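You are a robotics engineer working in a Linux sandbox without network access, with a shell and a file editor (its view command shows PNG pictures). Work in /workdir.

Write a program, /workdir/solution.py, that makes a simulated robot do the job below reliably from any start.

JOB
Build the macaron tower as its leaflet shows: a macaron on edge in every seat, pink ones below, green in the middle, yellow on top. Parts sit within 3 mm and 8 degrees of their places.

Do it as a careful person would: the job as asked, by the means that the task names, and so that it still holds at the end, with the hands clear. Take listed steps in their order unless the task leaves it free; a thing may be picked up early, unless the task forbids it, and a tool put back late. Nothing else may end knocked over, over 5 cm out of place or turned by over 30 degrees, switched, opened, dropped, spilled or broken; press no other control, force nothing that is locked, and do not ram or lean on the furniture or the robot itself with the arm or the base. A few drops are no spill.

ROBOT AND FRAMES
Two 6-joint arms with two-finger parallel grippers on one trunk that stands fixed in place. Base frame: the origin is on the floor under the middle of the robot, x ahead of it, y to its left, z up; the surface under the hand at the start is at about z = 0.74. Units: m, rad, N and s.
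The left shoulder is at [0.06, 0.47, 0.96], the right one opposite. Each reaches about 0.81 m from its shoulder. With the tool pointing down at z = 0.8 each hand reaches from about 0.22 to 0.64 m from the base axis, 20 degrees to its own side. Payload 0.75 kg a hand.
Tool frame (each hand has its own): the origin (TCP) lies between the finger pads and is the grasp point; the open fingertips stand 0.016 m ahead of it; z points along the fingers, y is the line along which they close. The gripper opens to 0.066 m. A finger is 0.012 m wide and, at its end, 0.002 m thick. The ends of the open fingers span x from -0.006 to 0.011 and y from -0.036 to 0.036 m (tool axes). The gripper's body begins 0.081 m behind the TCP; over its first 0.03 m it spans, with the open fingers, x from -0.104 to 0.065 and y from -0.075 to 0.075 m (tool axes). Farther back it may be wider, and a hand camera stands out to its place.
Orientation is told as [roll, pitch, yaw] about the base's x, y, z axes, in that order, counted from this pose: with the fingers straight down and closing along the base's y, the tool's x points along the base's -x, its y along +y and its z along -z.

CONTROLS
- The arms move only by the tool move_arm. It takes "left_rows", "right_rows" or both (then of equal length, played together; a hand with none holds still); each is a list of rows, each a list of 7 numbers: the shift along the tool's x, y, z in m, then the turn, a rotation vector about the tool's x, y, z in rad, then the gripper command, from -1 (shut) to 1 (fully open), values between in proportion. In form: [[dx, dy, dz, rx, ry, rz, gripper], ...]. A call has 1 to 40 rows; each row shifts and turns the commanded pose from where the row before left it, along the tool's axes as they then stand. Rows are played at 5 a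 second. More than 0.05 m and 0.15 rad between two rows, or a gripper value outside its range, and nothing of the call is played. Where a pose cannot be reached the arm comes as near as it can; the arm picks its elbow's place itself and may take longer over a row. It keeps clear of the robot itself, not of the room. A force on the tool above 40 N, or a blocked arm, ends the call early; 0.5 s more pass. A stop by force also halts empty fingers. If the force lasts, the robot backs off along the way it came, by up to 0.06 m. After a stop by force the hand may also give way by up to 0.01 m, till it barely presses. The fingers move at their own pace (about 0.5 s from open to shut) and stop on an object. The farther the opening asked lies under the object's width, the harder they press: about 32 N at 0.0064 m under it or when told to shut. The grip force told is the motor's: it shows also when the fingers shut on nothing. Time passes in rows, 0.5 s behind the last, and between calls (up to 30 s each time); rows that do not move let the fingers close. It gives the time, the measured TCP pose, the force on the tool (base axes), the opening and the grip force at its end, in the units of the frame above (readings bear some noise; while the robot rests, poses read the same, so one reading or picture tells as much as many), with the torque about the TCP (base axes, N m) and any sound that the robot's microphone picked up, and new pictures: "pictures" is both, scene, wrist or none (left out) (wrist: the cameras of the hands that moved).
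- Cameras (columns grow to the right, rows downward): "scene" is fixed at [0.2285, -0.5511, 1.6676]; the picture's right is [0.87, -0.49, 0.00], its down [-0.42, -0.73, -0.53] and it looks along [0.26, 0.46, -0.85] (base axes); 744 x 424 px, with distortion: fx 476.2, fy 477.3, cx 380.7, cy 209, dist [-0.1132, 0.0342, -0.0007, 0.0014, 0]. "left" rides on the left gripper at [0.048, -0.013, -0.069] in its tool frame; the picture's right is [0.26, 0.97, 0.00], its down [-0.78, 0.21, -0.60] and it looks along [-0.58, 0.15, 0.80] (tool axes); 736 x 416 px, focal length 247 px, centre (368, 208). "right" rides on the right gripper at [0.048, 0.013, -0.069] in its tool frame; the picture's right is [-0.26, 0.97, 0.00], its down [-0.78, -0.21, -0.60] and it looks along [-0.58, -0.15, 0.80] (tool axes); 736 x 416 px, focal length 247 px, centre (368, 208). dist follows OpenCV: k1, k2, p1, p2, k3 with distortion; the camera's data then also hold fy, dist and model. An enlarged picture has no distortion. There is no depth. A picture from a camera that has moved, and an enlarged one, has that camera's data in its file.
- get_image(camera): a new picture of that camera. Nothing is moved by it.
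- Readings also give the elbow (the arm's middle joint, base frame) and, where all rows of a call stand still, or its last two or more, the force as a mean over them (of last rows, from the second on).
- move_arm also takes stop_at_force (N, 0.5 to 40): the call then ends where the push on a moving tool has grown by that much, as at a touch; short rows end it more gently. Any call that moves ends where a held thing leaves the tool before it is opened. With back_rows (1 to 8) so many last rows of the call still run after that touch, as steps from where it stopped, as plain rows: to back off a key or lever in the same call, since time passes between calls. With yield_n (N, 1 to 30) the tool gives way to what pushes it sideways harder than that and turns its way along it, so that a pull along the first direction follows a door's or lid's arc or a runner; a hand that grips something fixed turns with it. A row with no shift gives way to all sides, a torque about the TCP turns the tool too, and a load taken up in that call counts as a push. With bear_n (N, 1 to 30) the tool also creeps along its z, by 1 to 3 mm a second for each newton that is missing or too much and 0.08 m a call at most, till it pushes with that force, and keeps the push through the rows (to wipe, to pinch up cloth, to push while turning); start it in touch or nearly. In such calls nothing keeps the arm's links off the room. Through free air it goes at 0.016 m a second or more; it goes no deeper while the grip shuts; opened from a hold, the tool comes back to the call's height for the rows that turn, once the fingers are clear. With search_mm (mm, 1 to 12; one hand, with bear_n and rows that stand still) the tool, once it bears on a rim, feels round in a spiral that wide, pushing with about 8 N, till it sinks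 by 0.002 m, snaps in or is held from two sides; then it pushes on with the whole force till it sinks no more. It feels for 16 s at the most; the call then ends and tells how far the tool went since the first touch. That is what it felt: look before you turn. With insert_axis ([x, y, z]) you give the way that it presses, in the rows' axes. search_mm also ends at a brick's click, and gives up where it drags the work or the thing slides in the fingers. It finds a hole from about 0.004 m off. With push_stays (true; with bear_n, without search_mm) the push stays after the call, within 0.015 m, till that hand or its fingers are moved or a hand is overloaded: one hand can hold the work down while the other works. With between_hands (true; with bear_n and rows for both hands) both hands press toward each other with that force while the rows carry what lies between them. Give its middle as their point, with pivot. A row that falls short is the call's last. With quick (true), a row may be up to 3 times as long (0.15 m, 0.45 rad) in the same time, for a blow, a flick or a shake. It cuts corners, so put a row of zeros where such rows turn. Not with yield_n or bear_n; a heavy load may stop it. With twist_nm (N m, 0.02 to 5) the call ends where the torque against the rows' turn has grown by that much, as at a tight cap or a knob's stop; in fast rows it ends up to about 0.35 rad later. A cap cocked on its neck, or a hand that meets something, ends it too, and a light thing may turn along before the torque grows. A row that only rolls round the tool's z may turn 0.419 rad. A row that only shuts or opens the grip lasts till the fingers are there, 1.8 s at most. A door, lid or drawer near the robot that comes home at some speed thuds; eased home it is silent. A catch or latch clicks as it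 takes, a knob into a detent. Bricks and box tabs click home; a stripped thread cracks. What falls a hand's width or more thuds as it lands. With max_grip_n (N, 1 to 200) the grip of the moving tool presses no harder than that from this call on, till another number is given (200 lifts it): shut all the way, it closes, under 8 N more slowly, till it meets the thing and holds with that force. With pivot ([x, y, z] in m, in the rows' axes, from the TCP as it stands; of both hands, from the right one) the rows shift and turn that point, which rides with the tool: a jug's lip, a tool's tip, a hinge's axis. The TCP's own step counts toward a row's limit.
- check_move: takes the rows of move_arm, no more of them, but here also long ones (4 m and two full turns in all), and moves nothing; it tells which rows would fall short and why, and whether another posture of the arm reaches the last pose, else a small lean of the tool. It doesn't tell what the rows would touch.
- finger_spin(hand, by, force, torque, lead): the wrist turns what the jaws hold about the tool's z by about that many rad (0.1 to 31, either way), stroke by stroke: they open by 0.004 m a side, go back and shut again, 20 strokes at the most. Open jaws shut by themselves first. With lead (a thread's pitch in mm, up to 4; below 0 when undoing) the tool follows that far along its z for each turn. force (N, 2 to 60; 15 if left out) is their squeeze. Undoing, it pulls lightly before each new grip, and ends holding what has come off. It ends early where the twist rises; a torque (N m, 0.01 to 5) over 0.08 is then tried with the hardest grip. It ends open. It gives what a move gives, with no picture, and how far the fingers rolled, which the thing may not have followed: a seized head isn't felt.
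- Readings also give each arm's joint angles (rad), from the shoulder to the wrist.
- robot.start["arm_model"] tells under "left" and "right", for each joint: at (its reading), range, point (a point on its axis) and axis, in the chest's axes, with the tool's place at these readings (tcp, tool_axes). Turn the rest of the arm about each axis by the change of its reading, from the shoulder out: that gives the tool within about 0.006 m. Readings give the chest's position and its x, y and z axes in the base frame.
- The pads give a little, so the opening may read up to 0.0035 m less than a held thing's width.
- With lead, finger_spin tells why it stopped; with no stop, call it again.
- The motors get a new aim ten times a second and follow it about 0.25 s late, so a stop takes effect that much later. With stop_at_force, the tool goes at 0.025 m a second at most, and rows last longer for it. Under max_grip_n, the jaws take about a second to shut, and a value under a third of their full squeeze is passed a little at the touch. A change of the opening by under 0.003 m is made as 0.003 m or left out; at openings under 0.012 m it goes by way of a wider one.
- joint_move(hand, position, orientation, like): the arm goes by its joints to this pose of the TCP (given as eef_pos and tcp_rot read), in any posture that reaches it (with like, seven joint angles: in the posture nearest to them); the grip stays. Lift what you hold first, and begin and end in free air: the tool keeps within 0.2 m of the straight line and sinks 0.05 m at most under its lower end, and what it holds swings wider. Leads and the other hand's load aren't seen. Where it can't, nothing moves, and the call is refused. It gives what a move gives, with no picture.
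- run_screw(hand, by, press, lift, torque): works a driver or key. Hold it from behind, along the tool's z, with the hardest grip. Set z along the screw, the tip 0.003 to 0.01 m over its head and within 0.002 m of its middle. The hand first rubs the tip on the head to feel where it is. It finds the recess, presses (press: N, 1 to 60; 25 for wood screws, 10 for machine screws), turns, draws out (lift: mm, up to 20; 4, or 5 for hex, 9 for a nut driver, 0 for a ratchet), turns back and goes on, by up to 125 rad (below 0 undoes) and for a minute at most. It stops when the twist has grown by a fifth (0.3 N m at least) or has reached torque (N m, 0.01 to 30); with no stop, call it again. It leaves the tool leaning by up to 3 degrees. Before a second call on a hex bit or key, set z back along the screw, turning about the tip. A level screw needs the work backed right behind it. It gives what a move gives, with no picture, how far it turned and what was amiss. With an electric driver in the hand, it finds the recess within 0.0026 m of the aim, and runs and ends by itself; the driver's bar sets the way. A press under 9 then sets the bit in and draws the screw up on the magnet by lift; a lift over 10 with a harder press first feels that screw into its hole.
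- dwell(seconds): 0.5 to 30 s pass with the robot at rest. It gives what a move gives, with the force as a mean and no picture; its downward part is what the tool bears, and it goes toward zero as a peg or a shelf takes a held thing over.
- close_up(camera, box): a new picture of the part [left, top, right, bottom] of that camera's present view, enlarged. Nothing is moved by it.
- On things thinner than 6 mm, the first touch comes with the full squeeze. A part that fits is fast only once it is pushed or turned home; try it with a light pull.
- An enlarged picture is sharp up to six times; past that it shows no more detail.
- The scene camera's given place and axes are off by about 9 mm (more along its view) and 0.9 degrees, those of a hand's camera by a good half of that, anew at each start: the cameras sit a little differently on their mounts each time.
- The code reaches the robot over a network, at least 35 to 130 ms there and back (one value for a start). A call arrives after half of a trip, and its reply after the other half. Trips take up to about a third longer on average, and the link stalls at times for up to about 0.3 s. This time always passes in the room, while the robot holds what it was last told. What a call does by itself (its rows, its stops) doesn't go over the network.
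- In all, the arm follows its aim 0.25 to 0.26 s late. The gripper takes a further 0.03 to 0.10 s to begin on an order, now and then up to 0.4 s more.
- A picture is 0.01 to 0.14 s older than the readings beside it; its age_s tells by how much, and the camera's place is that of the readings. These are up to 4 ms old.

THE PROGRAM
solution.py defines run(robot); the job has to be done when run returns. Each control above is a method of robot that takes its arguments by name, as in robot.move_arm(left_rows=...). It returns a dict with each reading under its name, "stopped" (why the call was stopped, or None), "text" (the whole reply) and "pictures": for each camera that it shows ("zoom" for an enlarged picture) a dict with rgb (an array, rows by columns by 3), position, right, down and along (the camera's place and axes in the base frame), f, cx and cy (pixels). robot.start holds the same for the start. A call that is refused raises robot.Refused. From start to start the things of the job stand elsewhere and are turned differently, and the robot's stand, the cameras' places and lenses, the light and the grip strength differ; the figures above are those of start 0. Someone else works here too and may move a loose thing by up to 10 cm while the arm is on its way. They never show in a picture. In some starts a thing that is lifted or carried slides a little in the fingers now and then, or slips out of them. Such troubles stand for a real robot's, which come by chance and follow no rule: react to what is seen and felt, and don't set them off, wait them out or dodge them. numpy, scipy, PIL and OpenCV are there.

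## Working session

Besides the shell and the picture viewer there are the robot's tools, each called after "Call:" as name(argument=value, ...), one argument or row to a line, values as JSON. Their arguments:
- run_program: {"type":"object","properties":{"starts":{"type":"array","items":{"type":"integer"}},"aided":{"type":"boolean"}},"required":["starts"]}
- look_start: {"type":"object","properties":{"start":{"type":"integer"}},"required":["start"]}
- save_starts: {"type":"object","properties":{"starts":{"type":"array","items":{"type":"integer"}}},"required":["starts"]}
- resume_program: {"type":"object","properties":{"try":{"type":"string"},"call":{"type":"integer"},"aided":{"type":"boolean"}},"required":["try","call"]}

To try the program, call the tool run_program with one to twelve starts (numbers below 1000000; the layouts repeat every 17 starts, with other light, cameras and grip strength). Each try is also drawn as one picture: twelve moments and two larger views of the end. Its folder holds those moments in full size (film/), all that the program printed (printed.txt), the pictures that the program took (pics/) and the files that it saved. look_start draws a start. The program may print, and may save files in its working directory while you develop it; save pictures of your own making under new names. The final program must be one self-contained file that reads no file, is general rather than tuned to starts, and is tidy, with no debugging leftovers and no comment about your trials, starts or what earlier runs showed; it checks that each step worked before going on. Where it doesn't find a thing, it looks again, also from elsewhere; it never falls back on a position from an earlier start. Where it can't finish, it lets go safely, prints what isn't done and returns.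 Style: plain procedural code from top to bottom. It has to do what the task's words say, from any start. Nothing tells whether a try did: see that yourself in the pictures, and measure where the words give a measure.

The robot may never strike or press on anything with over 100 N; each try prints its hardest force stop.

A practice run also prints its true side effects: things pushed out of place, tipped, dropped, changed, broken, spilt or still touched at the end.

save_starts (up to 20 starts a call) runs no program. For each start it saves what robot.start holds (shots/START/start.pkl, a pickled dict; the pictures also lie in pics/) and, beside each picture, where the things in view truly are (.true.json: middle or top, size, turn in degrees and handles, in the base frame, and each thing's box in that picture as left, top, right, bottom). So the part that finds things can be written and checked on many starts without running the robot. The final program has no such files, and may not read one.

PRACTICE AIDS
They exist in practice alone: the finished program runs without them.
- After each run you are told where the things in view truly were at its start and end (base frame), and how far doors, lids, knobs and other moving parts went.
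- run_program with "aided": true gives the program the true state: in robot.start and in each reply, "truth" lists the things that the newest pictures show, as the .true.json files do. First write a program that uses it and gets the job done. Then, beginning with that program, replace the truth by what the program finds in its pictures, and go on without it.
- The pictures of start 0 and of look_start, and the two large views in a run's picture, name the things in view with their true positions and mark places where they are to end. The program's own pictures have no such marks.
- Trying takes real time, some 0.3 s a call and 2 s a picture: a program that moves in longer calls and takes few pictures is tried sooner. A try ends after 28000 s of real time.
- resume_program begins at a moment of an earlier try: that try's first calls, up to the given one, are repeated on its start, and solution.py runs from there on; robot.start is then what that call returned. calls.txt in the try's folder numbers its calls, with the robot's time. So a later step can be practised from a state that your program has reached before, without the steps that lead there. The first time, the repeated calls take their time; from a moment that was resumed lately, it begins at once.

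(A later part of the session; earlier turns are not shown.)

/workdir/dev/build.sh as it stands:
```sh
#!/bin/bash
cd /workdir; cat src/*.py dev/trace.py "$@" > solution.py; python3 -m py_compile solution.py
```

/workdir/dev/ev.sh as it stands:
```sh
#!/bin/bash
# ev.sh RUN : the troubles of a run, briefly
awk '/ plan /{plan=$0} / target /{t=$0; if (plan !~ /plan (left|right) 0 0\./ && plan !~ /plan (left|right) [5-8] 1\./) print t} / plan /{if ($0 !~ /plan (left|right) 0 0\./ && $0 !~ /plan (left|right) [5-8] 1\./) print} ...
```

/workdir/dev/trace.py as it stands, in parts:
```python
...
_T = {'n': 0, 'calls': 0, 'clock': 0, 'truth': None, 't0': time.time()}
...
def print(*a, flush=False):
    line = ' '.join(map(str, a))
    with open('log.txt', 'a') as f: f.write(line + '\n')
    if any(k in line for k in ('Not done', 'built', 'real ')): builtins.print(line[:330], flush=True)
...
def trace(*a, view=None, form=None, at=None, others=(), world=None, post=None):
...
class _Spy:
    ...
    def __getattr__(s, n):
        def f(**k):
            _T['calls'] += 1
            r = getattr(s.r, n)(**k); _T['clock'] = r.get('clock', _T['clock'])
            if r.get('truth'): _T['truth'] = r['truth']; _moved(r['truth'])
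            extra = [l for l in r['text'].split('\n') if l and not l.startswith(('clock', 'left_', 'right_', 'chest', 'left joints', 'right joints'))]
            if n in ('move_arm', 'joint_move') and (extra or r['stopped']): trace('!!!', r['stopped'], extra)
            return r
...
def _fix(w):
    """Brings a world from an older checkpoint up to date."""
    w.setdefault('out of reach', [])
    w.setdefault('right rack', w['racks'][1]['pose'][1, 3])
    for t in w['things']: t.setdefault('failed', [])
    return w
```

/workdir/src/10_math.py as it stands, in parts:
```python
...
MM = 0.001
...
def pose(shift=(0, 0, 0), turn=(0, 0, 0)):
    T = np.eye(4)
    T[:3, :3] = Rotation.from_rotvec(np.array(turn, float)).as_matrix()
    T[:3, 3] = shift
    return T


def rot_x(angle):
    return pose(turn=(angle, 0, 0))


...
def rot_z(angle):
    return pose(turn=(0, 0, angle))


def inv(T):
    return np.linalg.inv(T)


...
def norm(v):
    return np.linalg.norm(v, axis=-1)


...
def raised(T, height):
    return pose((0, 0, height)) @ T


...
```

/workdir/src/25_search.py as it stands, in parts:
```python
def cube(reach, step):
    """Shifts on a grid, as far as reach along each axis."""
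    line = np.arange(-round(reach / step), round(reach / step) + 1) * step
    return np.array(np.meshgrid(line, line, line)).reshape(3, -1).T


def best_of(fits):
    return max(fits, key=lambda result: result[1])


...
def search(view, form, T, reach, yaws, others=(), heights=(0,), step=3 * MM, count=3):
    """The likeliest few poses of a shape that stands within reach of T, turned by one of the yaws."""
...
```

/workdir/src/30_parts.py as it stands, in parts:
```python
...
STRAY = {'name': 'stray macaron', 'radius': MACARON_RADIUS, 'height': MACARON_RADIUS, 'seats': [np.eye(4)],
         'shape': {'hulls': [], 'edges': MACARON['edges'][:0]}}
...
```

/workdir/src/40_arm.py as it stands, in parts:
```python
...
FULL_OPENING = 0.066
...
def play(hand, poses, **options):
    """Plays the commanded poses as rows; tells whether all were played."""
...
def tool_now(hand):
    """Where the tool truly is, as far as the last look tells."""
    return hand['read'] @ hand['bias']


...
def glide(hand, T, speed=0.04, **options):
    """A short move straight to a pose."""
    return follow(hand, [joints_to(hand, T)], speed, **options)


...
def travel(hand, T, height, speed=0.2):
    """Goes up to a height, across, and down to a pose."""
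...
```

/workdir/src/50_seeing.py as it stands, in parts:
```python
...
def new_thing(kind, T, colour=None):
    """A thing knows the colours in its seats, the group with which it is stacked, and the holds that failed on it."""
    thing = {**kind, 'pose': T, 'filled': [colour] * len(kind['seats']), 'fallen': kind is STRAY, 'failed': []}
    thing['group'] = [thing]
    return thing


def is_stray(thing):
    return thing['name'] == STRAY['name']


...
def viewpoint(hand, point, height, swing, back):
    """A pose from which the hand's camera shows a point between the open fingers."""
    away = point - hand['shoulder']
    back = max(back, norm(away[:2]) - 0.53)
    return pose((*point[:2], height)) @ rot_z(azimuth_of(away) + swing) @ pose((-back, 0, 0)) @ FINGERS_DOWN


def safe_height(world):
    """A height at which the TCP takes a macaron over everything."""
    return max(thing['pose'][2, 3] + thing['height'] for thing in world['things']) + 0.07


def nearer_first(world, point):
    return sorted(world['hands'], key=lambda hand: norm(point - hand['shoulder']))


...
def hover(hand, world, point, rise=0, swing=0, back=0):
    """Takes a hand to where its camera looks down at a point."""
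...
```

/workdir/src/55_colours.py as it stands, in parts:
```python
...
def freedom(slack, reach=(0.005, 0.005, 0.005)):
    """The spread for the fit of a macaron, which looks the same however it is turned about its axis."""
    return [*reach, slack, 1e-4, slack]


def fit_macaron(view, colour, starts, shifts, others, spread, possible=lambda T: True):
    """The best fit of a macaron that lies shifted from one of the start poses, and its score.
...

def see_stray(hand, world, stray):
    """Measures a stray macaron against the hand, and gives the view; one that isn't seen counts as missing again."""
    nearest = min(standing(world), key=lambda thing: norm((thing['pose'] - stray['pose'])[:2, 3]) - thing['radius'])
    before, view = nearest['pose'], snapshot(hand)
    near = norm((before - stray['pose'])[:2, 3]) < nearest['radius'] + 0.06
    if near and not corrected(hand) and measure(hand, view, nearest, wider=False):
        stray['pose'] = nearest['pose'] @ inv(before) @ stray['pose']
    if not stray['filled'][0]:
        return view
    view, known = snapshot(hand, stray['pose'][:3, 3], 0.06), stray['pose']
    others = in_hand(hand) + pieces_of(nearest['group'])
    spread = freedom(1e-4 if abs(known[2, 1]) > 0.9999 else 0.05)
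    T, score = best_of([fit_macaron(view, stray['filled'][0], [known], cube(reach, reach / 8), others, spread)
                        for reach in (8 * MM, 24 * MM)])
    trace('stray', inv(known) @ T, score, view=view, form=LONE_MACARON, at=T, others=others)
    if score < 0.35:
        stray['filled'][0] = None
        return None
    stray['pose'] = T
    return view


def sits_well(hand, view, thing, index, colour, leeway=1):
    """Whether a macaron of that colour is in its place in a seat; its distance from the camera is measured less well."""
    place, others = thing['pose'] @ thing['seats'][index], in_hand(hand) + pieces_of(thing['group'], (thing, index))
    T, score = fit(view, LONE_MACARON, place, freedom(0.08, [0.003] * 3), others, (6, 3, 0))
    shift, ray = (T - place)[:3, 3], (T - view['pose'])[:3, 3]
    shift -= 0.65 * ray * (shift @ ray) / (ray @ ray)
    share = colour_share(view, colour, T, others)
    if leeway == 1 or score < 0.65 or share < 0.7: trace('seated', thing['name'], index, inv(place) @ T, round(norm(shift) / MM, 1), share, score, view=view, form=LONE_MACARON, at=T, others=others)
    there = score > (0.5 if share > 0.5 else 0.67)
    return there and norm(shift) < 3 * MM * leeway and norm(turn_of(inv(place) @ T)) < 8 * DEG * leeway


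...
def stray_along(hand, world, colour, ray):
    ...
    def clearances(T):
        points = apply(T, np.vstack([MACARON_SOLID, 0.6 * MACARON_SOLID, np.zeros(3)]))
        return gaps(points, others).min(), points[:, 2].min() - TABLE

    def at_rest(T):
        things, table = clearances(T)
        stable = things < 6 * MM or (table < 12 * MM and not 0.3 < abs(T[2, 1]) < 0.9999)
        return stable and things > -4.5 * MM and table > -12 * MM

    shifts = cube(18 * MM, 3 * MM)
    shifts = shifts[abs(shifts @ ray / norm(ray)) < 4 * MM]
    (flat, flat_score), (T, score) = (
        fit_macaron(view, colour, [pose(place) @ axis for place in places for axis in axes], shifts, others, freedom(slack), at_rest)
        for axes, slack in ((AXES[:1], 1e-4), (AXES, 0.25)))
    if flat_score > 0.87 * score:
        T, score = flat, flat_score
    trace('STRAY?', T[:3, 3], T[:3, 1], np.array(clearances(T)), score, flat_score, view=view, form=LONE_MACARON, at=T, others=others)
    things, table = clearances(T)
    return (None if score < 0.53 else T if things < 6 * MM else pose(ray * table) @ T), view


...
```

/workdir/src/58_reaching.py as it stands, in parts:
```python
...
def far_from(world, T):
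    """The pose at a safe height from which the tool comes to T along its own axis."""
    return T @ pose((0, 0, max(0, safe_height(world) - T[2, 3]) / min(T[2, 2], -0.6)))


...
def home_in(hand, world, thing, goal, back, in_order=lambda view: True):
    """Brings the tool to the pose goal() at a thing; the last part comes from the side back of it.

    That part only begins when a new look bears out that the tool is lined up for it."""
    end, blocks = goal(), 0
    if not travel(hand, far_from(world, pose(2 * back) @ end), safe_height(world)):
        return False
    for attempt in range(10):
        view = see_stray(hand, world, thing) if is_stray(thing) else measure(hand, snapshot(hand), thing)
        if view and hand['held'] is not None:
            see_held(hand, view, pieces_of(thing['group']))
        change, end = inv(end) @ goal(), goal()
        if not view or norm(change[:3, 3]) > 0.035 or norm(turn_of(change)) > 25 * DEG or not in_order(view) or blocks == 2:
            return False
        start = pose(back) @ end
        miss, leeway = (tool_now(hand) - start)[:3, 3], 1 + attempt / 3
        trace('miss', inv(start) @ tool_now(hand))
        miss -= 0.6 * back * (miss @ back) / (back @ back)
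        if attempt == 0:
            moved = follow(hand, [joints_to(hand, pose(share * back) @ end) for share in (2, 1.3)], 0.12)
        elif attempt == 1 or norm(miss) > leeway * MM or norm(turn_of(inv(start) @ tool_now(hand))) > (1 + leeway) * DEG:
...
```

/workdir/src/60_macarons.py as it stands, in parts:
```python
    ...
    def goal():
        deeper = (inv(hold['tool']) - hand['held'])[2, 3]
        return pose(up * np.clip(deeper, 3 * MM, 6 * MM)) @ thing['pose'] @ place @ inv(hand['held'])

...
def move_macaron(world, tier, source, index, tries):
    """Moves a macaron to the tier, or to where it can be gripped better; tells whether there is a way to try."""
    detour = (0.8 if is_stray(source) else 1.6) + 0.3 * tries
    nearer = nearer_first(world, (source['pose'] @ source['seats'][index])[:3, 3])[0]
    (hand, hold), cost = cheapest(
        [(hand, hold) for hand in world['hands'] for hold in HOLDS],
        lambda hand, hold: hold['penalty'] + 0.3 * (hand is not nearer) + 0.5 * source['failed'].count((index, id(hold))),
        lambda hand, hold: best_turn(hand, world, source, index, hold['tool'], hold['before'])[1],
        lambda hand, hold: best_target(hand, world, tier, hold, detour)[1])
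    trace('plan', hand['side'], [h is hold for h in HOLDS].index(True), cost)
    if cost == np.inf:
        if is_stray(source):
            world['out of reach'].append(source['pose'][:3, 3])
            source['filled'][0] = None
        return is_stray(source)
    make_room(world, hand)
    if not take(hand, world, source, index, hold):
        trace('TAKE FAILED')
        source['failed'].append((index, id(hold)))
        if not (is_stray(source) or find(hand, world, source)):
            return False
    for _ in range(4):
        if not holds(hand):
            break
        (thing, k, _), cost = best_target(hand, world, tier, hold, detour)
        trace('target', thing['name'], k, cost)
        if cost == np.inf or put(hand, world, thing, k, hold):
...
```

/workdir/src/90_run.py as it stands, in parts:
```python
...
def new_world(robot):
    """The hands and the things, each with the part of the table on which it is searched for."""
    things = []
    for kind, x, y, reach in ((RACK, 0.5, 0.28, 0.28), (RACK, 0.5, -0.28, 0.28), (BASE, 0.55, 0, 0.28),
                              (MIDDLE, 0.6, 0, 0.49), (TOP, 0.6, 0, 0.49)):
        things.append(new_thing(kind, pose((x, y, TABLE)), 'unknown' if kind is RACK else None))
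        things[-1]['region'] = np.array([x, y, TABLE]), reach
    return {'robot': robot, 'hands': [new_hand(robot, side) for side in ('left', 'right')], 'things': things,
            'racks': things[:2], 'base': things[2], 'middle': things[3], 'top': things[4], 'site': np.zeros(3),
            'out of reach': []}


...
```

```bash
cd /workdir && python3 - <<'E'
def sub(f,a,b,n=1):
    s=open(f).read(); assert s.count(a)>=1,(f,a); assert n==0 or s.count(a)==n,(f,a,s.count(a)); open(f,'w').write(s.replace(a,b))
f='src/55_colours.py'
sub(f,'''def see_stray(hand, world, stray):
    """Measures a stray macaron against the hand, and gives the view; one that isn't seen counts as missing again."""''',
'''def lies_flat(T):
    return abs(T[2, 1]) > 0.9999


def facing(camera, T):
    """How nearly a camera sees a macaron face on, from 0 to 1; then its outline hardly tells its tilt."""
    ray = (T - camera)[:3, 3]
    return abs(T[:3, 1] @ ray) / norm(ray)


def see_stray(hand, world, stray, tilts=(0,)):
    """Measures a stray macaron against the hand, and gives the view; one that isn't seen counts as missing again."""''')
sub(f,'''    spread = freedom(1e-4 if abs(known[2, 1]) > 0.9999 else 0.05)
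    T, score = best_of([fit_macaron(view, stray['filled'][0], [known], cube(reach, reach / 8), others, spread)
''','''    starts = [known @ rot_x(a) @ rot_z(b) for a in tilts for b in tilts]
    spread = freedom(1e-4 if lies_flat(known) or facing(view['pose'], known) > 0.85 else 0.05 + max(tilts) / 2)
    T, score = best_of([fit_macaron(view, stray['filled'][0], starts, cube(reach, reach / 8), others, spread)
''')
sub(f,'''def sits_well(''','''def study(hand, world, stray):
    """Measures the tilt of a stray macaron from the side that shows it best; tells whether it is still there."""
    known = stray['pose']
    if lies_flat(known):
        return True
    swing = min((-1, 0, 1), key=lambda swing: abs(
        facing(viewpoint(hand, known[:3, 3], 0.92, swing, 0.17) @ hand['mount'], known) - 0.4) + 0.1 * abs(swing))
    hover(hand, world, known[:3, 3], 0, swing, 0.17)
    return see_stray(hand, world, stray, (0, -0.3, 0.3)) is not None


def sits_well(''')
sub(f,"stable = things < 6 * MM or (table < 12 * MM and not 0.3 < abs(T[2, 1]) < 0.9999)","stable = things < 6 * MM or (table < 12 * MM and (lies_flat(T) or abs(T[2, 1]) < 0.3))")
sub(f,"    if flat_score > 0.87 * score:\n","    if flat_score > 0.87 * score and clearances(flat)[1] < 10 * MM:\n")
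f='src/60_macarons.py'
sub(f,'''    nearer = nearer_first(world, (source['pose'] @ source['seats'][index])[:3, 3])[0]
''','''    place = (source['pose'] @ source['seats'][index])[:3, 3]
    nearer = nearer_first(world, place)[0]
    if is_stray(source) and not study(nearer, world, source):
        return True
    failed = [id(hold) for where, hold in world['failed'] if norm(where - place) < 0.025]
''')
sub(f,"0.5 * source['failed'].count((index, id(hold))),","0.5 * failed.count(id(hold)),")
sub(f,"source['failed'].append((index, id(hold)))","world['failed'].append((place, hold))")
sub('src/50_seeing.py','''    """A thing knows the colours in its seats, the group with which it is stacked, and the holds that failed on it."""
    thing = {**kind, 'pose': T, 'filled': [colour] * len(kind['seats']), 'fallen': kind is STRAY, 'failed': []}''',
'''    """A thing knows the colours in its seats, and the group with which it is stacked."""
    thing = {**kind, 'pose': T, 'filled': [colour] * len(kind['seats']), 'fallen': kind is STRAY}''')
sub('src/90_run.py',"'out of reach': []}","'out of reach': [], 'failed': []}")
sub('dev/trace.py',"    for t in w['things']: t.setdefault('failed', [])\n","    w['failed'] = []\n")
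f='src/58_reaching.py'
sub(f,"""    end, blocks = goal(), 0
    if not travel(hand, far_from(world, pose(2 * back) @ end), safe_height(world)):""","""    planned, blocks = goal(), 0
    if not travel(hand, far_from(world, pose(2 * back) @ planned), safe_height(world)):""")
sub(f,"        change, end = inv(end) @ goal(), goal()\n","        change, end = inv(planned) @ goal(), goal()\n")
E
python3 - <<'E'
# how large were the cumulative changes so far?
import re,glob,numpy as np
v=[]
for f in glob.glob('/workdir/runs/03[01]_start*/log.txt'):
    L=open(f).read().split('\n'); first=True
    for i,l in enumerate(L):
        if re.search(r' (plan|target|column) ',l): first=True
        m=re.search(r' miss \[(\S+) (\S+) (\S+) \| (\S+) (\S+) (\S+)\]',l)
        m2=re.search(r' look \D*\[(\S+) (\S+) (\S+) \| (\S+) (\S+) (\S+)\]',l)
        if m2 and first: v.append([np.linalg.norm([float(m2[k]) for k in (1,2,3)]),np.linalg.norm([float(m2[k]) for k in (4,5,6)])]); first=False
v=np.array(v); print(len(v),np.percentile(v,[50,90,99,100],axis=0))
E
```

```text
781 [[ 8.3156479   2.42693222]
 [15.57080602  4.61085675]
 [25.46644522  7.248724  ]
 [41.54202691  7.68700202]]
```

```bash
cd /workdir && cat > dev/stress2.py <<'E'
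# ---- development only: lets macarons go just over the rack to try out the recovery
_DROP = {'p': 0.17, 'dice': None}
_take = take
def take(hand, world, thing, index, hold):
    if _DROP['dice'] is None: _DROP['dice'] = np.random.default_rng(int(abs(hand['given'].sum() + hand['mount'].sum()) * 1e7) + _T['calls'])
    done, d = _take(hand, world, thing, index, hold), _DROP['dice']
    if done and hand['held'] is not None and not is_stray(thing) and d.random() < _DROP['p']:
        glide(hand, pose(d.uniform([-0.012, -0.014, 0], [0.012, 0.014, 0.06])) @ tool_now(hand) @ pose(turn=d.normal(size=3) * 0.15), 0.1)
        grip = hand['grip']
        hand['grip'] = float(np.clip(2 * (hand['opening'] + 0.008) / FULL_OPENING - 1, -1, 1)); play(hand, [hand['command']] * 3)
        trace('DROP', tool_now(hand)[:3, 3])
        glide(hand, raised(tool_now(hand), 0.03), 0.1)
        hand['grip'] = grip; play(hand, [hand['command']] * 3); hand['held'] = None
    return done
E
sed -i "s/if l and not l.startswith(('clock', /if l and not l.startswith(('stops so far', 'clock', /" dev/trace.py
dev/build.sh dev/stress2.py
```

```text
(no output)
```

Call:
run_program(
  starts=[17,18,19,20,21,22,23,24,25,26,27,28],
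  aided=true,
)

```text
start 17: the program ran to its end; ended at 1987 s after 1081 calls; force stops 0; side effects: none; picture: runs/035_start17/film.png
truly, at the start (base frame, m): tower base middle [0.624, -0.096, 0.78], turned 93.0 degrees; middle tier middle [0.73, 0.193, 0.774], turned -57.0 degrees; top tier middle [0.683, -0.309, 0.779], turned -111.0 degrees; macaron middle [0.441, 0.192, 0.768], turned -152.0 degrees; macaron middle [0.491, 0.1, 0.768], turned -152.0 degrees; macaron middle [0.506, 0.168, 0.768], turned -152.0 degrees; macaron middle [0.522, 0.236, 0.768], turned -151.0 degrees; macaron middle [0.547, 0.19, 0.768], turned -151.0 degrees; macaron middle [0.443, -0.386, 0.768], turned -143.0 degrees; macaron middle [0.449, -0.317, 0.768], turned -143.0 degrees; macaron middle [0.511, -0.4, 0.768], turned -143.0 degrees; macaron middle [0.548, -0.373, 0.768], turned -143.0 degrees; macaron middle [0.466, 0.146, 0.768], turned -152.0 degrees; macaron middle [0.531, 0.122, 0.768], turned -152.0 degrees; macaron middle [0.571, 0.144, 0.768], turned -152.0 degrees; macaron middle [0.412, -0.344, 0.768], turned -143.0 degrees
truly, at the end (base frame, m): tower base middle [0.341, -0.033, 0.78], turned 97.0 degrees; middle tier middle [0.341, -0.034, 0.842], turned -23.0 degrees; top tier middle [0.341, -0.034, 0.903], turned -23.0 degrees; macaron middle [0.295, 0.029, 0.778], turned 50.0 degrees; macaron middle [0.346, 0.045, 0.779], turned 94.0 degrees; macaron middle [0.394, 0.023, 0.779], turned 55.0 degrees; macaron middle [0.418, -0.024, 0.779], turned -66.0 degrees; macaron middle [0.266, -0.015, 0.778], turned -131.0 degrees; macaron middle [0.363, -0.108, 0.779], turned -62.0 degrees; macaron middle [0.406, -0.076, 0.779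], turned 55.0 degrees; macaron middle [0.31, -0.105, 0.779], turned -113.0 degrees; macaron middle [0.272, -0.068, 0.778], turned -153.0 degrees; macaron middle [0.335, 0.02, 0.834], turned 97.0 degrees; macaron middle [0.384, -0.001, 0.834], turned -25.0 degrees; macaron middle [0.292, -0.013, 0.835], turned -128.0 degrees; macaron middle [0.348, -0.087, 0.835], turned -141.0 degrees
The tower is built.
real 4120 s, cpu 641 s

start 18: the program ran to its end; ended at 2079 s after 1145 calls; force stops 0; side effects: none; picture: runs/035_start18/film.png
truly, at the start (base frame, m): tower base middle [0.379, -0.075, 0.78], turned 71.0 degrees; middle tier middle [0.718, 0.164, 0.774], turned -72.0 degrees; top tier middle [0.673, -0.334, 0.779], turned -107.0 degrees; macaron middle [0.46, 0.226, 0.768], turned -166.0 degrees; macaron middle [0.484, 0.125, 0.768], turned -167.0 degrees; macaron middle [0.517, 0.186, 0.768], turned -166.0 degrees; macaron middle [0.549, 0.247, 0.768], turned -166.0 degrees; macaron middle [0.562, 0.197, 0.768], turned -166.0 degrees; macaron middle [0.465, -0.367, 0.768], turned -176.0 degrees; macaron middle [0.507, -0.312, 0.768], turned -176.0 degrees; macaron middle [0.514, -0.416, 0.768], turned -176.0 degrees; macaron middle [0.56, -0.413, 0.768], turned -176.0 degrees; macaron middle [0.472, 0.175, 0.768], turned -166.0 degrees; macaron middle [0.529, 0.135, 0.768], turned -166.0 degrees; macaron middle [0.574, 0.146, 0.768], turned -166.0 degrees; macaron middle [0.461, -0.315, 0.768], turned -176.0 degrees
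truly, at the end (base frame, m): tower base middle [0.352, -0.019, 0.78], turned 70.0 degrees; middle tier middle [0.352, -0.019, 0.842], turned -50.0 degrees; top tier middle [0.352, -0.018, 0.903], turned -50.0 degrees; macaron middle [0.39, 0.048, 0.778], turned 60.0 degrees; macaron middle [0.338, 0.058, 0.778], turned 100.0 degrees; macaron middle [0.292, 0.03, 0.778], turned 147.0 degrees; macaron middle [0.274, -0.02, 0.779], turned -81.0 degrees; macaron middle [0.425, 0.008, 0.779], turned -21.0 degrees; macaron middle [0.339, -0.094, 0.779], turned -72.0 degrees; macaron middle [0.425, -0.045, 0.778], turned 74.0 degrees; macaron middle [0.391, -0.086, 0.778], turned -60.0 degrees; macaron middle [0.292, -0.07, 0.779], turned -91.0 degrees; macaron middle [0.371, 0.031, 0.834], turned 71.0 degrees; macaron middle [0.318, 0.022, 0.835], turned -174.0 degrees; macaron middle [0.3, -0.028, 0.835], turned -65.0 degrees; macaron middle [0.387, -0.06, 0.834], turned -50.0 degrees
The tower is built.
real 4148 s, cpu 588 s

start 19: the program ran to its end; ended at 1526 s after 884 calls; force stops 0; side effects: none; picture: runs/035_start19/film.png
truly, at the start (base frame, m): tower base middle [0.364, -0.013, 0.78], turned -103.0 degrees; middle tier middle [0.694, 0.295, 0.774], turned 144.0 degrees; top tier middle [0.637, -0.168, 0.779], turned -116.0 degrees; macaron middle [0.383, 0.292, 0.768], turned -178.0 degrees; macaron middle [0.386, 0.188, 0.768], turned -179.0 degrees; macaron middle [0.43, 0.242, 0.768], turned -178.0 degrees; macaron middle [0.475, 0.295, 0.768], turned -178.0 degrees; macaron middle [0.476, 0.243, 0.768], turned -178.0 degrees; macaron middle [0.413, -0.266, 0.768], turned 168.0 degrees; macaron middle [0.469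, -0.225, 0.768], turned 168.0 degrees; macaron middle [0.448, -0.327, 0.768], turned 168.0 degrees; macaron middle [0.493, -0.336, 0.768], turned 168.0 degrees; macaron middle [0.384, 0.24, 0.768], turned -178.0 degrees; macaron middle [0.432, 0.19, 0.768], turned -178.0 degrees; macaron middle [0.478, 0.191, 0.768], turned -178.0 degrees; macaron middle [0.424, -0.215, 0.768], turned 168.0 degrees
truly, at the end (base frame, m): tower base middle [0.364, -0.013, 0.78], turned -103.0 degrees; middle tier middle [0.694, 0.295, 0.774], turned 144.0 degrees; top tier middle [0.637, -0.168, 0.779], turned -116.0 degrees; macaron middle [0.317, 0.049, 0.778], turned 127.0 degrees; macaron middle [0.368, 0.065, 0.778], turned 85.0 degrees; macaron middle [0.417, 0.044, 0.778], turned 46.0 degrees; macaron middle [0.441, -0.003, 0.779], turned -62.0 degrees; macaron middle [0.289, 0.004, 0.778], turned 163.0 degrees; macaron middle [0.387, -0.087, 0.778], turned -73.0 degrees; macaron middle [0.43, -0.055, 0.779], turned -40.0 degrees; macaron middle [0.334, -0.084, 0.778], turned -113.0 degrees; macaron middle [0.311, -0.283, 0.751], turned -115.0 degrees; macaron middle [0.384, 0.24, 0.768], turned 8.0 degrees; macaron middle [0.432, 0.19, 0.768], turned 160.0 degrees; macaron middle [0.478, 0.191, 0.768], turned 2.0 degrees; macaron middle [0.424, -0.215, 0.768], turned -12.0 degrees
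Not done: the pink macarons, the middle tier, the green macarons, the top tier, the yellow macarons.
real 3524 s, cpu 454 s

start 20: the program ran to its end; ended at 1228 s after 690 calls; force stops 0; side effects: none; picture: runs/035_start20/film.png
truly, at the start (base frame, m): tower base middle [0.512, -0.006, 0.78], turned -116.0 degrees; middle tier middle [0.744, 0.269, 0.774], turned -1.0 degrees; top tier middle [0.647, -0.24, 0.779], turned -102.0 degrees; macaron middle [0.422, 0.313, 0.768], turned 175.0 degrees; macaron middle [0.413, 0.21, 0.768], turned 175.0 degrees; macaron middle [0.463, 0.257, 0.768], turned 175.0 degrees; macaron middle [0.514, 0.305, 0.768], turned 175.0 degrees; macaron middle [0.509, 0.253, 0.768], turned 175.0 degrees; macaron middle [0.435, -0.268, 0.768], turned 170.0 degrees; macaron middle [0.49, -0.225, 0.768], turned 170.0 degrees; macaron middle [0.472, -0.327, 0.768], turned 170.0 degrees; macaron middle [0.517, -0.335, 0.768], turned 170.0 degrees; macaron middle [0.418, 0.262, 0.768], turned 175.0 degrees; macaron middle [0.459, 0.206, 0.768], turned 175.0 degrees; macaron middle [0.504, 0.201, 0.768], turned 175.0 degrees; macaron middle [0.445, -0.217, 0.768], turned 170.0 degrees
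truly, at the end (base frame, m): tower base middle [0.357, -0.007, 0.78], turned -120.0 degrees; middle tier middle [0.744, 0.269, 0.774], turned -1.0 degrees; top tier middle [0.647, -0.24, 0.779], turned -102.0 degrees; macaron middle [0.383, 0.065, 0.779], turned 83.0 degrees; macaron middle [0.33, 0.065, 0.779], turned 122.0 degrees; macaron middle [0.29, 0.031, 0.778], turned 150.0 degrees; macaron middle [0.514, 0.305, 0.768], turned 175.0 degrees; macaron middle [0.424, 0.031, 0.778], turned 33.0 degrees; macaron middle [0.357, -0.085, 0.778], turned -90.0 degrees; macaron middle [0.306, -0.216, 0.751], turned -158.0 degrees; macaron middle [0.407, -0.067, 0.779], turned -53.0 degrees; macaron middle [0.517, -0.335, 0.768], turned 170.0 degrees; macaron middle [0.418, 0.262, 0.768], turned 175.0 degrees; macaron middle [0.459, 0.206, 0.768], turned 175.0 degrees; macaron middle [0.444, -0.217, 0.768], turned 170.0 degrees; macaron middle [0.468, 0.309, 0.768], turned 175.0 degrees
Not done: the pink macarons, the middle tier, the green macarons, the top tier, the yellow macarons.
real 2986 s, cpu 417 s

start 21: the program ran to its end; ended at 1029 s after 517 calls; force stops 0; side effects: tower pink1 on the floor; picture: runs/035_start21/film.png
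truly, at the start (base frame, m): tower base middle [0.535, 0.028, 0.78], turned 102.0 degrees; middle tier middle [0.739, 0.259, 0.774], turned 90.0 degrees; top tier middle [0.616, -0.228, 0.779], turned -131.0 degrees; macaron middle [0.384, 0.33, 0.768], turned 169.0 degrees; macaron middle [0.364, 0.228, 0.768], turned 169.0 degrees; macaron middle [0.419, 0.271, 0.768], turned 169.0 degrees; macaron middle [0.474, 0.313, 0.768], turned 169.0 degrees; macaron middle [0.464, 0.262, 0.768], turned 169.0 degrees; macaron middle [0.392, -0.273, 0.768], turned -170.0 degrees; macaron middle [0.428, -0.214, 0.768], turned -170.0 degrees; macaron middle [0.446, -0.316, 0.768], turned -170.0 degrees; macaron middle [0.491, -0.309, 0.768], turned -170.0 degrees; macaron middle [0.374, 0.279, 0.768], turned 169.0 degrees; macaron middle [0.41, 0.22, 0.768], turned 169.0 degrees; macaron middle [0.455, 0.211, 0.768], turned 169.0 degrees; macaron middle [0.383, -0.222, 0.768], turned -170.0 degrees
truly, at the end (base frame, m): tower base middle [0.344, 0.004, 0.78], turned 109.0 degrees; middle tier middle [0.739, 0.259, 0.774], turned 90.0 degrees; top tier middle [0.616, -0.228, 0.779], turned -131.0 degrees; macaron middle [0.332, 0.081, 0.778], turned 102.0 degrees; macaron middle [0.286, 0.055, 0.778], turned 136.0 degrees; macaron middle [0.474, 0.313, 0.768], turned -10.0 degrees; macaron middle [0.384, 0.071, 0.779], turned 70.0 degrees; macaron middle [0.329, -0.072, 0.778], turned -101.0 degrees; macaron middle [0.428, -0.214, 0.768], turned -139.0 degrees; macaron middle [0.382, -0.064, 0.778], turned -70.0 degrees; macaron middle [0.491, -0.309, 0.768], turned -138.0 degrees; macaron middle [0.374, 0.279, 0.768], turned -10.0 degrees; macaron middle [0.41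, 0.22, 0.768], turned -10.0 degrees; macaron middle [0.455, 0.211, 0.768], turned -10.0 degrees; macaron middle [0.383, -0.222, 0.768], turned -170.0 degrees; macaron middle [0.437, -0.265, 0.768], turned -139.0 degrees
Not done: the pink macarons, the middle tier, the green macarons, the top tier, the yellow macarons.
real 2656 s, cpu 488 s

start 22: the program ran to its end; ended at 664 s after 279 calls; force stops 0; side effects: tower pink1 on the floor; picture: runs/035_start22/film.png
truly, at the start (base frame, m): tower base middle [0.422, 0.065, 0.78], turned 63.0 degrees; middle tier middle [0.758, 0.362, 0.774], turned -45.0 degrees; top tier middle [0.661, -0.202, 0.779], turned 88.0 degrees; macaron middle [0.493, 0.401, 0.768], turned 176.0 degrees; macaron middle [0.486, 0.297, 0.768], turned 176.0 degrees; macaron middle [0.535, 0.346, 0.768], turned 176.0 degrees; macaron middle [0.585, 0.395, 0.768], turned 176.0 degrees; macaron middle [0.581, 0.343, 0.768], turned 176.0 degrees; macaron middle [0.464, -0.233, 0.768], turned 175.0 degrees; macaron middle [0.514, -0.185, 0.768], turned 175.0 degrees; macaron middle [0.505, -0.288, 0.768], turned 175.0 degrees; macaron middle [0.551, -0.292, 0.768], turned 175.0 degrees; macaron middle [0.489, 0.349, 0.768], turned 176.0 degrees; macaron middle [0.532, 0.294, 0.768], turned 176.0 degrees; macaron middle [0.578, 0.291, 0.768], turned 176.0 degrees; macaron middle [0.468, -0.181, 0.768], turned 175.0 degrees
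truly, at the end (base frame, m): tower base middle [0.355, 0.015, 0.78], turned 60.0 degrees; middle tier middle [0.758, 0.362, 0.774], turned -45.0 degrees; top tier middle [0.661, -0.202, 0.779], turned 88.0 degrees; macaron middle [0.491, 0.518, 0.011], turned 149.0 degrees; macaron middle [0.355, 0.092, 0.779], turned 100.0 degrees; macaron middle [0.535, 0.346, 0.768], turned -4.0 degrees; macaron middle [0.584, 0.395, 0.768], turned 176.0 degrees; macaron middle [0.581, 0.343, 0.768], turned -4.0 degrees; macaron middle [0.464, -0.233, 0.768], turned 175.0 degrees; macaron middle [0.514, -0.185, 0.768], turned 175.0 degrees; macaron middle [0.505, -0.288, 0.768], turned 175.0 degrees; macaron middle [0.551, -0.292, 0.768], turned 175.0 degrees; macaron middle [0.489, 0.349, 0.768], turned -4.0 degrees; macaron middle [0.532, 0.294, 0.768], turned -4.0 degrees; macaron middle [0.578, 0.291, 0.768], turned -4.0 degrees; macaron middle [0.468, -0.181, 0.768], turned 175.0 degrees
Not done: the pink macarons, the middle tier, the green macarons, the top tier, the yellow macarons.
real 1741 s, cpu 334 s

start 23: the program ran to its end; ended at 2156 s after 1228 calls; force stops 0; side effects: none; picture: runs/035_start23/film.png
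truly, at the start (base frame, m): tower base middle [0.556, -0.035, 0.78], turned 112.0 degrees; middle tier middle [0.775, 0.236, 0.774], turned -98.0 degrees; top tier middle [0.684, -0.322, 0.779], turned 69.0 degrees; macaron middle [0.454, 0.29, 0.768], turned 180.0 degrees; macaron middle [0.454, 0.186, 0.768], turned 180.0 degrees; macaron middle [0.5, 0.238, 0.768], turned 180.0 degrees; macaron middle [0.546, 0.29, 0.768], turned 180.0 degrees; macaron middle [0.546, 0.238, 0.768], turned 180.0 degrees; macaron middle [0.407, -0.287, 0.768], turned 158.0 degrees; macaron middle [0.469, -0.256, 0.768], turned 158.0 degrees; macaron middle [0.43, -0.352, 0.768], turned 158.0 degrees; macaron middle [0.473, -0.369, 0.768], turned 158.0 degrees; macaron middle [0.454, 0.238, 0.768], turned 180.0 degrees; macaron middle [0.5, 0.186, 0.768], turned 180.0 degrees; macaron middle [0.546, 0.186, 0.768], turned 180.0 degrees; macaron middle [0.426, -0.239, 0.768], turned 158.0 degrees
truly, at the end (base frame, m): tower base middle [0.345, 0.003, 0.78], turned 114.0 degrees; middle tier middle [0.345, 0.004, 0.842], turned -127.0 degrees; top tier middle [0.346, 0.003, 0.903], turned 113.0 degrees; macaron middle [0.379, 0.073, 0.779], turned 46.0 degrees; macaron middle [0.327, 0.078, 0.779], turned 35.0 degrees; macaron middle [0.282, 0.049, 0.778], turned 139.0 degrees; macaron middle [0.268, -0.002, 0.778], turned -176.0 degrees; macaron middle [0.416, 0.035, 0.778], turned 21.0 degrees; macaron middle [0.337, -0.074, 0.778], turned -89.0 degrees; macaron middle [0.289, -0.051, 0.779], turned -45.0 degrees; macaron middle [0.388, -0.061, 0.778], turned -56.0 degrees; macaron middle [0.42, -0.018, 0.778], turned -11.0 degrees; macaron middle [0.324, 0.053, 0.834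], turned 175.0 degrees; macaron middle [0.377, 0.046, 0.835], turned -3.0 degrees; macaron middle [0.292, 0.01, 0.835], turned -140.0 degrees; macaron middle [0.313, -0.039, 0.835], turned -59.0 degrees
The tower is built.
real 4303 s, cpu 611 s

start 24: the program ran to its end; ended at 1426 s after 856 calls; force stops 0; side effects: none; picture: runs/035_start24/film.png
truly, at the start (base frame, m): tower base middle [0.414, -0.11, 0.78], turned 168.0 degrees; middle tier middle [0.699, 0.169, 0.774], turned -66.0 degrees; top tier middle [0.68, -0.373, 0.779], turned 78.0 degrees; macaron middle [0.462, 0.228, 0.768], turned 179.0 degrees; macaron middle [0.46, 0.124, 0.768], turned 179.0 degrees; macaron middle [0.507, 0.175, 0.768], turned 179.0 degrees; macaron middle [0.554, 0.226, 0.768], turned 179.0 degrees; macaron middle [0.553, 0.174, 0.768], turned 179.0 degrees; macaron middle [0.397, -0.346, 0.768], turned -176.0 degrees; macaron middle [0.439, -0.29, 0.768], turned -176.0 degrees; macaron middle [0.447, -0.394, 0.768], turned -176.0 degrees; macaron middle [0.493, -0.391, 0.768], turned -176.0 degrees; macaron middle [0.461, 0.176, 0.768], turned 179.0 degrees; macaron middle [0.506, 0.123, 0.768], turned 179.0 degrees; macaron middle [0.552, 0.122, 0.768], turned 179.0 degrees; macaron middle [0.394, -0.294, 0.768], turned -176.0 degrees
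truly, at the end (base frame, m): tower base middle [0.332, -0.009, 0.78], turned 171.0 degrees; middle tier middle [0.331, -0.009, 0.842], turned 171.0 degrees; top tier middle [0.331, -0.009, 0.903], turned 171.0 degrees; macaron middle [0.292, 0.057, 0.778], turned 121.0 degrees; macaron middle [0.343, 0.067, 0.779], turned 96.0 degrees; macaron middle [0.39, 0.042, 0.778], turned 35.0 degrees; macaron middle [0.409, -0.007, 0.778], turned 9.0 degrees; macaron middle [0.258, 0.015, 0.778], turned 100.0 degrees; macaron middle [0.347, -0.085, 0.779], turned -93.0 degrees; macaron middle [0.393, -0.058, 0.778], turned -39.0 degrees; macaron middle [0.295, -0.078, 0.778], turned 148.0 degrees; macaron middle [0.26, -0.038, 0.778], turned -160.0 degrees; macaron middle [0.312, 0.041, 0.835], turned 81.0 degrees; macaron middle [0.365, 0.032, 0.835], turned 42.0 degrees; macaron middle [0.278, -0.001, 0.835], turned -159.0 degrees; macaron middle [0.298, -0.051, 0.835], turned -75.0 degrees
The tower is built.
real 3328 s, cpu 408 s

start 25: the program ran to its end; ended at 1307 s after 772 calls; force stops 0; side effects: none; picture: runs/035_start25/film.png
truly, at the start (base frame, m): tower base middle [0.371, -0.058, 0.78], turned -94.0 degrees; middle tier middle [0.707, 0.233, 0.774], turned -84.0 degrees; top tier middle [0.613, -0.268, 0.779], turned -127.0 degrees; macaron middle [0.401, 0.29, 0.768], turned 162.0 degrees; macaron middle [0.369, 0.191, 0.768], turned 162.0 degrees; macaron middle [0.429, 0.226, 0.768], turned 162.0 degrees; macaron middle [0.489, 0.262, 0.768], turned 162.0 degrees; macaron middle [0.473, 0.212, 0.768], turned 162.0 degrees; macaron middle [0.36, -0.333, 0.768], turned -149.0 degrees; macaron middle [0.373, -0.264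, 0.768], turned -149.0 degrees; macaron middle [0.426, -0.354, 0.768], turned -149.0 degrees; macaron middle [0.466, -0.331, 0.768], turned -149.0 degrees; macaron middle [0.385, 0.24, 0.768], turned 162.0 degrees; macaron middle [0.413, 0.177, 0.768], turned 162.0 degrees; macaron middle [0.457, 0.163, 0.768], turned 162.0 degrees; macaron middle [0.334, -0.288, 0.768], turned -149.0 degrees
truly, at the end (base frame, m): tower base middle [0.347, -0.009, 0.78], turned -94.0 degrees; middle tier middle [0.347, -0.009, 0.842], turned 146.0 degrees; top tier middle [0.346, -0.009, 0.903], turned -93.0 degrees; macaron middle [0.39, 0.055, 0.779], turned 37.0 degrees; macaron middle [0.338, 0.068, 0.778], turned 104.0 degrees; macaron middle [0.291, 0.044, 0.778], turned 135.0 degrees; macaron middle [0.269, -0.004, 0.778], turned 176.0 degrees; macaron middle [0.421, 0.013, 0.779], turned -35.0 degrees; macaron middle [0.328, -0.084, 0.778], turned -104.0 degrees; macaron middle [0.284, -0.055, 0.778], turned -144.0 degrees; macaron middle [0.381, -0.079, 0.778], turned -67.0 degrees; macaron middle [0.417, -0.04, 0.778], turned -24.0 degrees; macaron middle [0.302, 0.021, 0.835], turned 119.0 degrees; macaron middle [0.395, 0.015, 0.834], turned 22.0 degrees; macaron middle [0.343, -0.062, 0.834], turned -94.0 degrees; macaron middle [0.391, -0.039, 0.835], turned -4.0 degrees
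The tower is built.
real 3148 s, cpu 374 s

start 26: the program ran to its end; ended at 1572 s after 906 calls; force stops 0; side effects: none; picture: runs/035_start26/film.png
truly, at the start (base frame, m): tower base middle [0.606, 0.098, 0.78], turned 168.0 degrees; middle tier middle [0.758, 0.41, 0.774], turned -95.0 degrees; top tier middle [0.663, -0.217, 0.779], turned -7.0 degrees; macaron middle [0.483, 0.384, 0.768], turned -178.0 degrees; macaron middle [0.486, 0.28, 0.768], turned -178.0 degrees; macaron middle [0.53, 0.334, 0.768], turned -178.0 degrees; macaron middle [0.575, 0.387, 0.768], turned -178.0 degrees; macaron middle [0.576, 0.335, 0.768], turned -178.0 degrees; macaron middle [0.38, -0.138, 0.768], turned 176.0 degrees; macaron middle [0.43, -0.09, 0.768], turned 176.0 degrees; macaron middle [0.422, -0.194, 0.768], turned 176.0 degrees; macaron middle [0.468, -0.197, 0.768], turned 176.0 degrees; macaron middle [0.484, 0.332, 0.768], turned -178.0 degrees; macaron middle [0.532, 0.282, 0.768], turned -178.0 degrees; macaron middle [0.578, 0.283, 0.768], turned -178.0 degrees; macaron middle [0.384, -0.086, 0.768], turned 176.0 degrees
truly, at the end (base frame, m): tower base middle [0.347, 0.069, 0.78], turned 176.0 degrees; middle tier middle [0.347, 0.069, 0.842], turned -65.0 degrees; top tier middle [0.347, 0.07, 0.903], turned 55.0 degrees; macaron middle [0.301, 0.131, 0.778], turned 124.0 degrees; macaron middle [0.352, 0.146, 0.779], turned 76.0 degrees; macaron middle [0.4, 0.125, 0.778], turned 46.0 degrees; macaron middle [0.424, 0.077, 0.778], turned 4.0 degrees; macaron middle [0.412, 0.026, 0.779], turned 3.0 degrees; macaron middle [0.324, 0.118, 0.834], turned 115.0 degrees; macaron middle [0.378, 0.113, 0.834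], turned 55.0 degrees; macaron middle [0.293, 0.074, 0.835], turned 122.0 degrees; macaron middle [0.369, 0.021, 0.834], turned 22.0 degrees; macaron middle [0.401, 0.064, 0.835], turned 69.0 degrees; macaron middle [0.316, 0.025, 0.834], turned -125.0 degrees; macaron middle [0.35, 0.101, 0.891], turned 1.0 degrees; macaron middle [0.373, 0.052, 0.891], turned -19.0 degrees
The tower is built.
real 3574 s, cpu 468 s

start 27: the program ran to its end; ended at 1700 s after 956 calls; force stops 0; side effects: none; picture: runs/035_start27/film.png
truly, at the start (base frame, m): tower base middle [0.477, 0.12, 0.78], turned 102.0 degrees; middle tier middle [0.794, 0.4, 0.774], turned 94.0 degrees; top tier middle [0.653, -0.143, 0.779], turned -88.0 degrees; macaron middle [0.399, 0.398, 0.768], turned -159.0 degrees; macaron middle [0.436, 0.301, 0.768], turned -159.0 degrees; macaron middle [0.46, 0.366, 0.768], turned -159.0 degrees; macaron middle [0.484, 0.431, 0.768], turned -159.0 degrees; macaron middle [0.503, 0.383, 0.768], turned -159.0 degrees; macaron middle [0.415, -0.164, 0.768], turned -171.0 degrees; macaron middle [0.453, -0.106, 0.768], turned -171.0 degrees; macaron middle [0.468, -0.209, 0.768], turned -171.0 degrees; macaron middle [0.514, -0.202, 0.768], turned -172.0 degrees; macaron middle [0.418, 0.349, 0.768], turned -159.0 degrees; macaron middle [0.479, 0.317, 0.768], turned -159.0 degrees; macaron middle [0.522, 0.334, 0.768], turned -159.0 degrees; macaron middle [0.407, -0.113, 0.768], turned -171.0 degrees
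truly, at the end (base frame, m): tower base middle [0.342, 0.041, 0.78], turned 98.0 degrees; middle tier middle [0.342, 0.041, 0.842], turned 99.0 degrees; top tier middle [0.342, 0.042, 0.903], turned -21.0 degrees; macaron middle [0.294, 0.102, 0.779], turned 119.0 degrees; macaron middle [0.344, 0.119, 0.779], turned 68.0 degrees; macaron middle [0.394, 0.099, 0.779], turned 26.0 degrees; macaron middle [0.266, 0.057, 0.778], turned 168.0 degrees; macaron middle [0.419, 0.052, 0.778], turned 8.0 degrees; macaron middle [0.366, -0.033, 0.779], turned -72.0 degrees; macaron middle [0.274, 0.004, 0.779], turned -126.0 degrees; macaron middle [0.313, -0.031, 0.779], turned -98.0 degrees; macaron middle [0.408, 0.0, 0.779], turned -41.0 degrees; macaron middle [0.334, 0.094, 0.835], turned -3.0 degrees; macaron middle [0.384, 0.075, 0.835], turned -10.0 degrees; macaron middle [0.292, 0.061, 0.834], turned 97.0 degrees; macaron middle [0.35, -0.011, 0.835], turned 177.0 degrees
The tower is built.
real 3725 s, cpu 476 s

start 28: the program ran to its end; ended at 1614 s after 892 calls; force stops 0; side effects: none; picture: runs/035_start28/film.png
truly, at the start (base frame, m): tower base middle [0.505, 0.0, 0.78], turned 168.0 degrees; middle tier middle [0.746, 0.31, 0.774], turned -175.0 degrees; top tier middle [0.691, -0.218, 0.779], turned -93.0 degrees; macaron middle [0.455, 0.325, 0.768], turned -179.0 degrees; macaron middle [0.456, 0.221, 0.768], turned -179.0 degrees; macaron middle [0.502, 0.273, 0.768], turned -179.0 degrees; macaron middle [0.547, 0.326, 0.768], turned -179.0 degrees; macaron middle [0.548, 0.274, 0.768], turned -179.0 degrees; macaron middle [0.488, -0.264, 0.768], turned -175.0 degrees; macaron middle [0.529, -0.209, 0.768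], turned -175.0 degrees; macaron middle [0.539, -0.312, 0.768], turned -175.0 degrees; macaron middle [0.585, -0.308, 0.768], turned -175.0 degrees; macaron middle [0.456, 0.273, 0.768], turned -179.0 degrees; macaron middle [0.502, 0.221, 0.768], turned -179.0 degrees; macaron middle [0.548, 0.222, 0.768], turned -179.0 degrees; macaron middle [0.484, -0.213, 0.768], turned -175.0 degrees
truly, at the end (base frame, m): tower base middle [0.347, 0.004, 0.78], turned 178.0 degrees; middle tier middle [0.348, 0.004, 0.842], turned 177.0 degrees; top tier middle [0.348, 0.004, 0.903], turned -62.0 degrees; macaron middle [0.4, 0.061, 0.779], turned 128.0 degrees; macaron middle [0.351, 0.082, 0.778], turned 85.0 degrees; macaron middle [0.3, 0.066, 0.778], turned 128.0 degrees; macaron middle [0.271, 0.021, 0.779], turned 155.0 degrees; macaron middle [0.318, -0.067, 0.778], turned -108.0 degrees; macaron middle [0.413, -0.037, 0.778], turned 61.0 degrees; macaron middle [0.37, -0.07, 0.778], turned -72.0 degrees; macaron middle [0.278, -0.032, 0.778], turned -152.0 degrees; macaron middle [0.323, 0.051, 0.834], turned 117.0 degrees; macaron middle [0.376, 0.049, 0.835], turned 75.0 degrees; macaron middle [0.294, 0.007, 0.835], turned 161.0 degrees; macaron middle [0.372, -0.044, 0.834], turned -63.0 degrees; macaron middle [0.319, -0.041, 0.834], turned -118.0 degrees
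The tower is built.
real 3556 s, cpu 438 s
```

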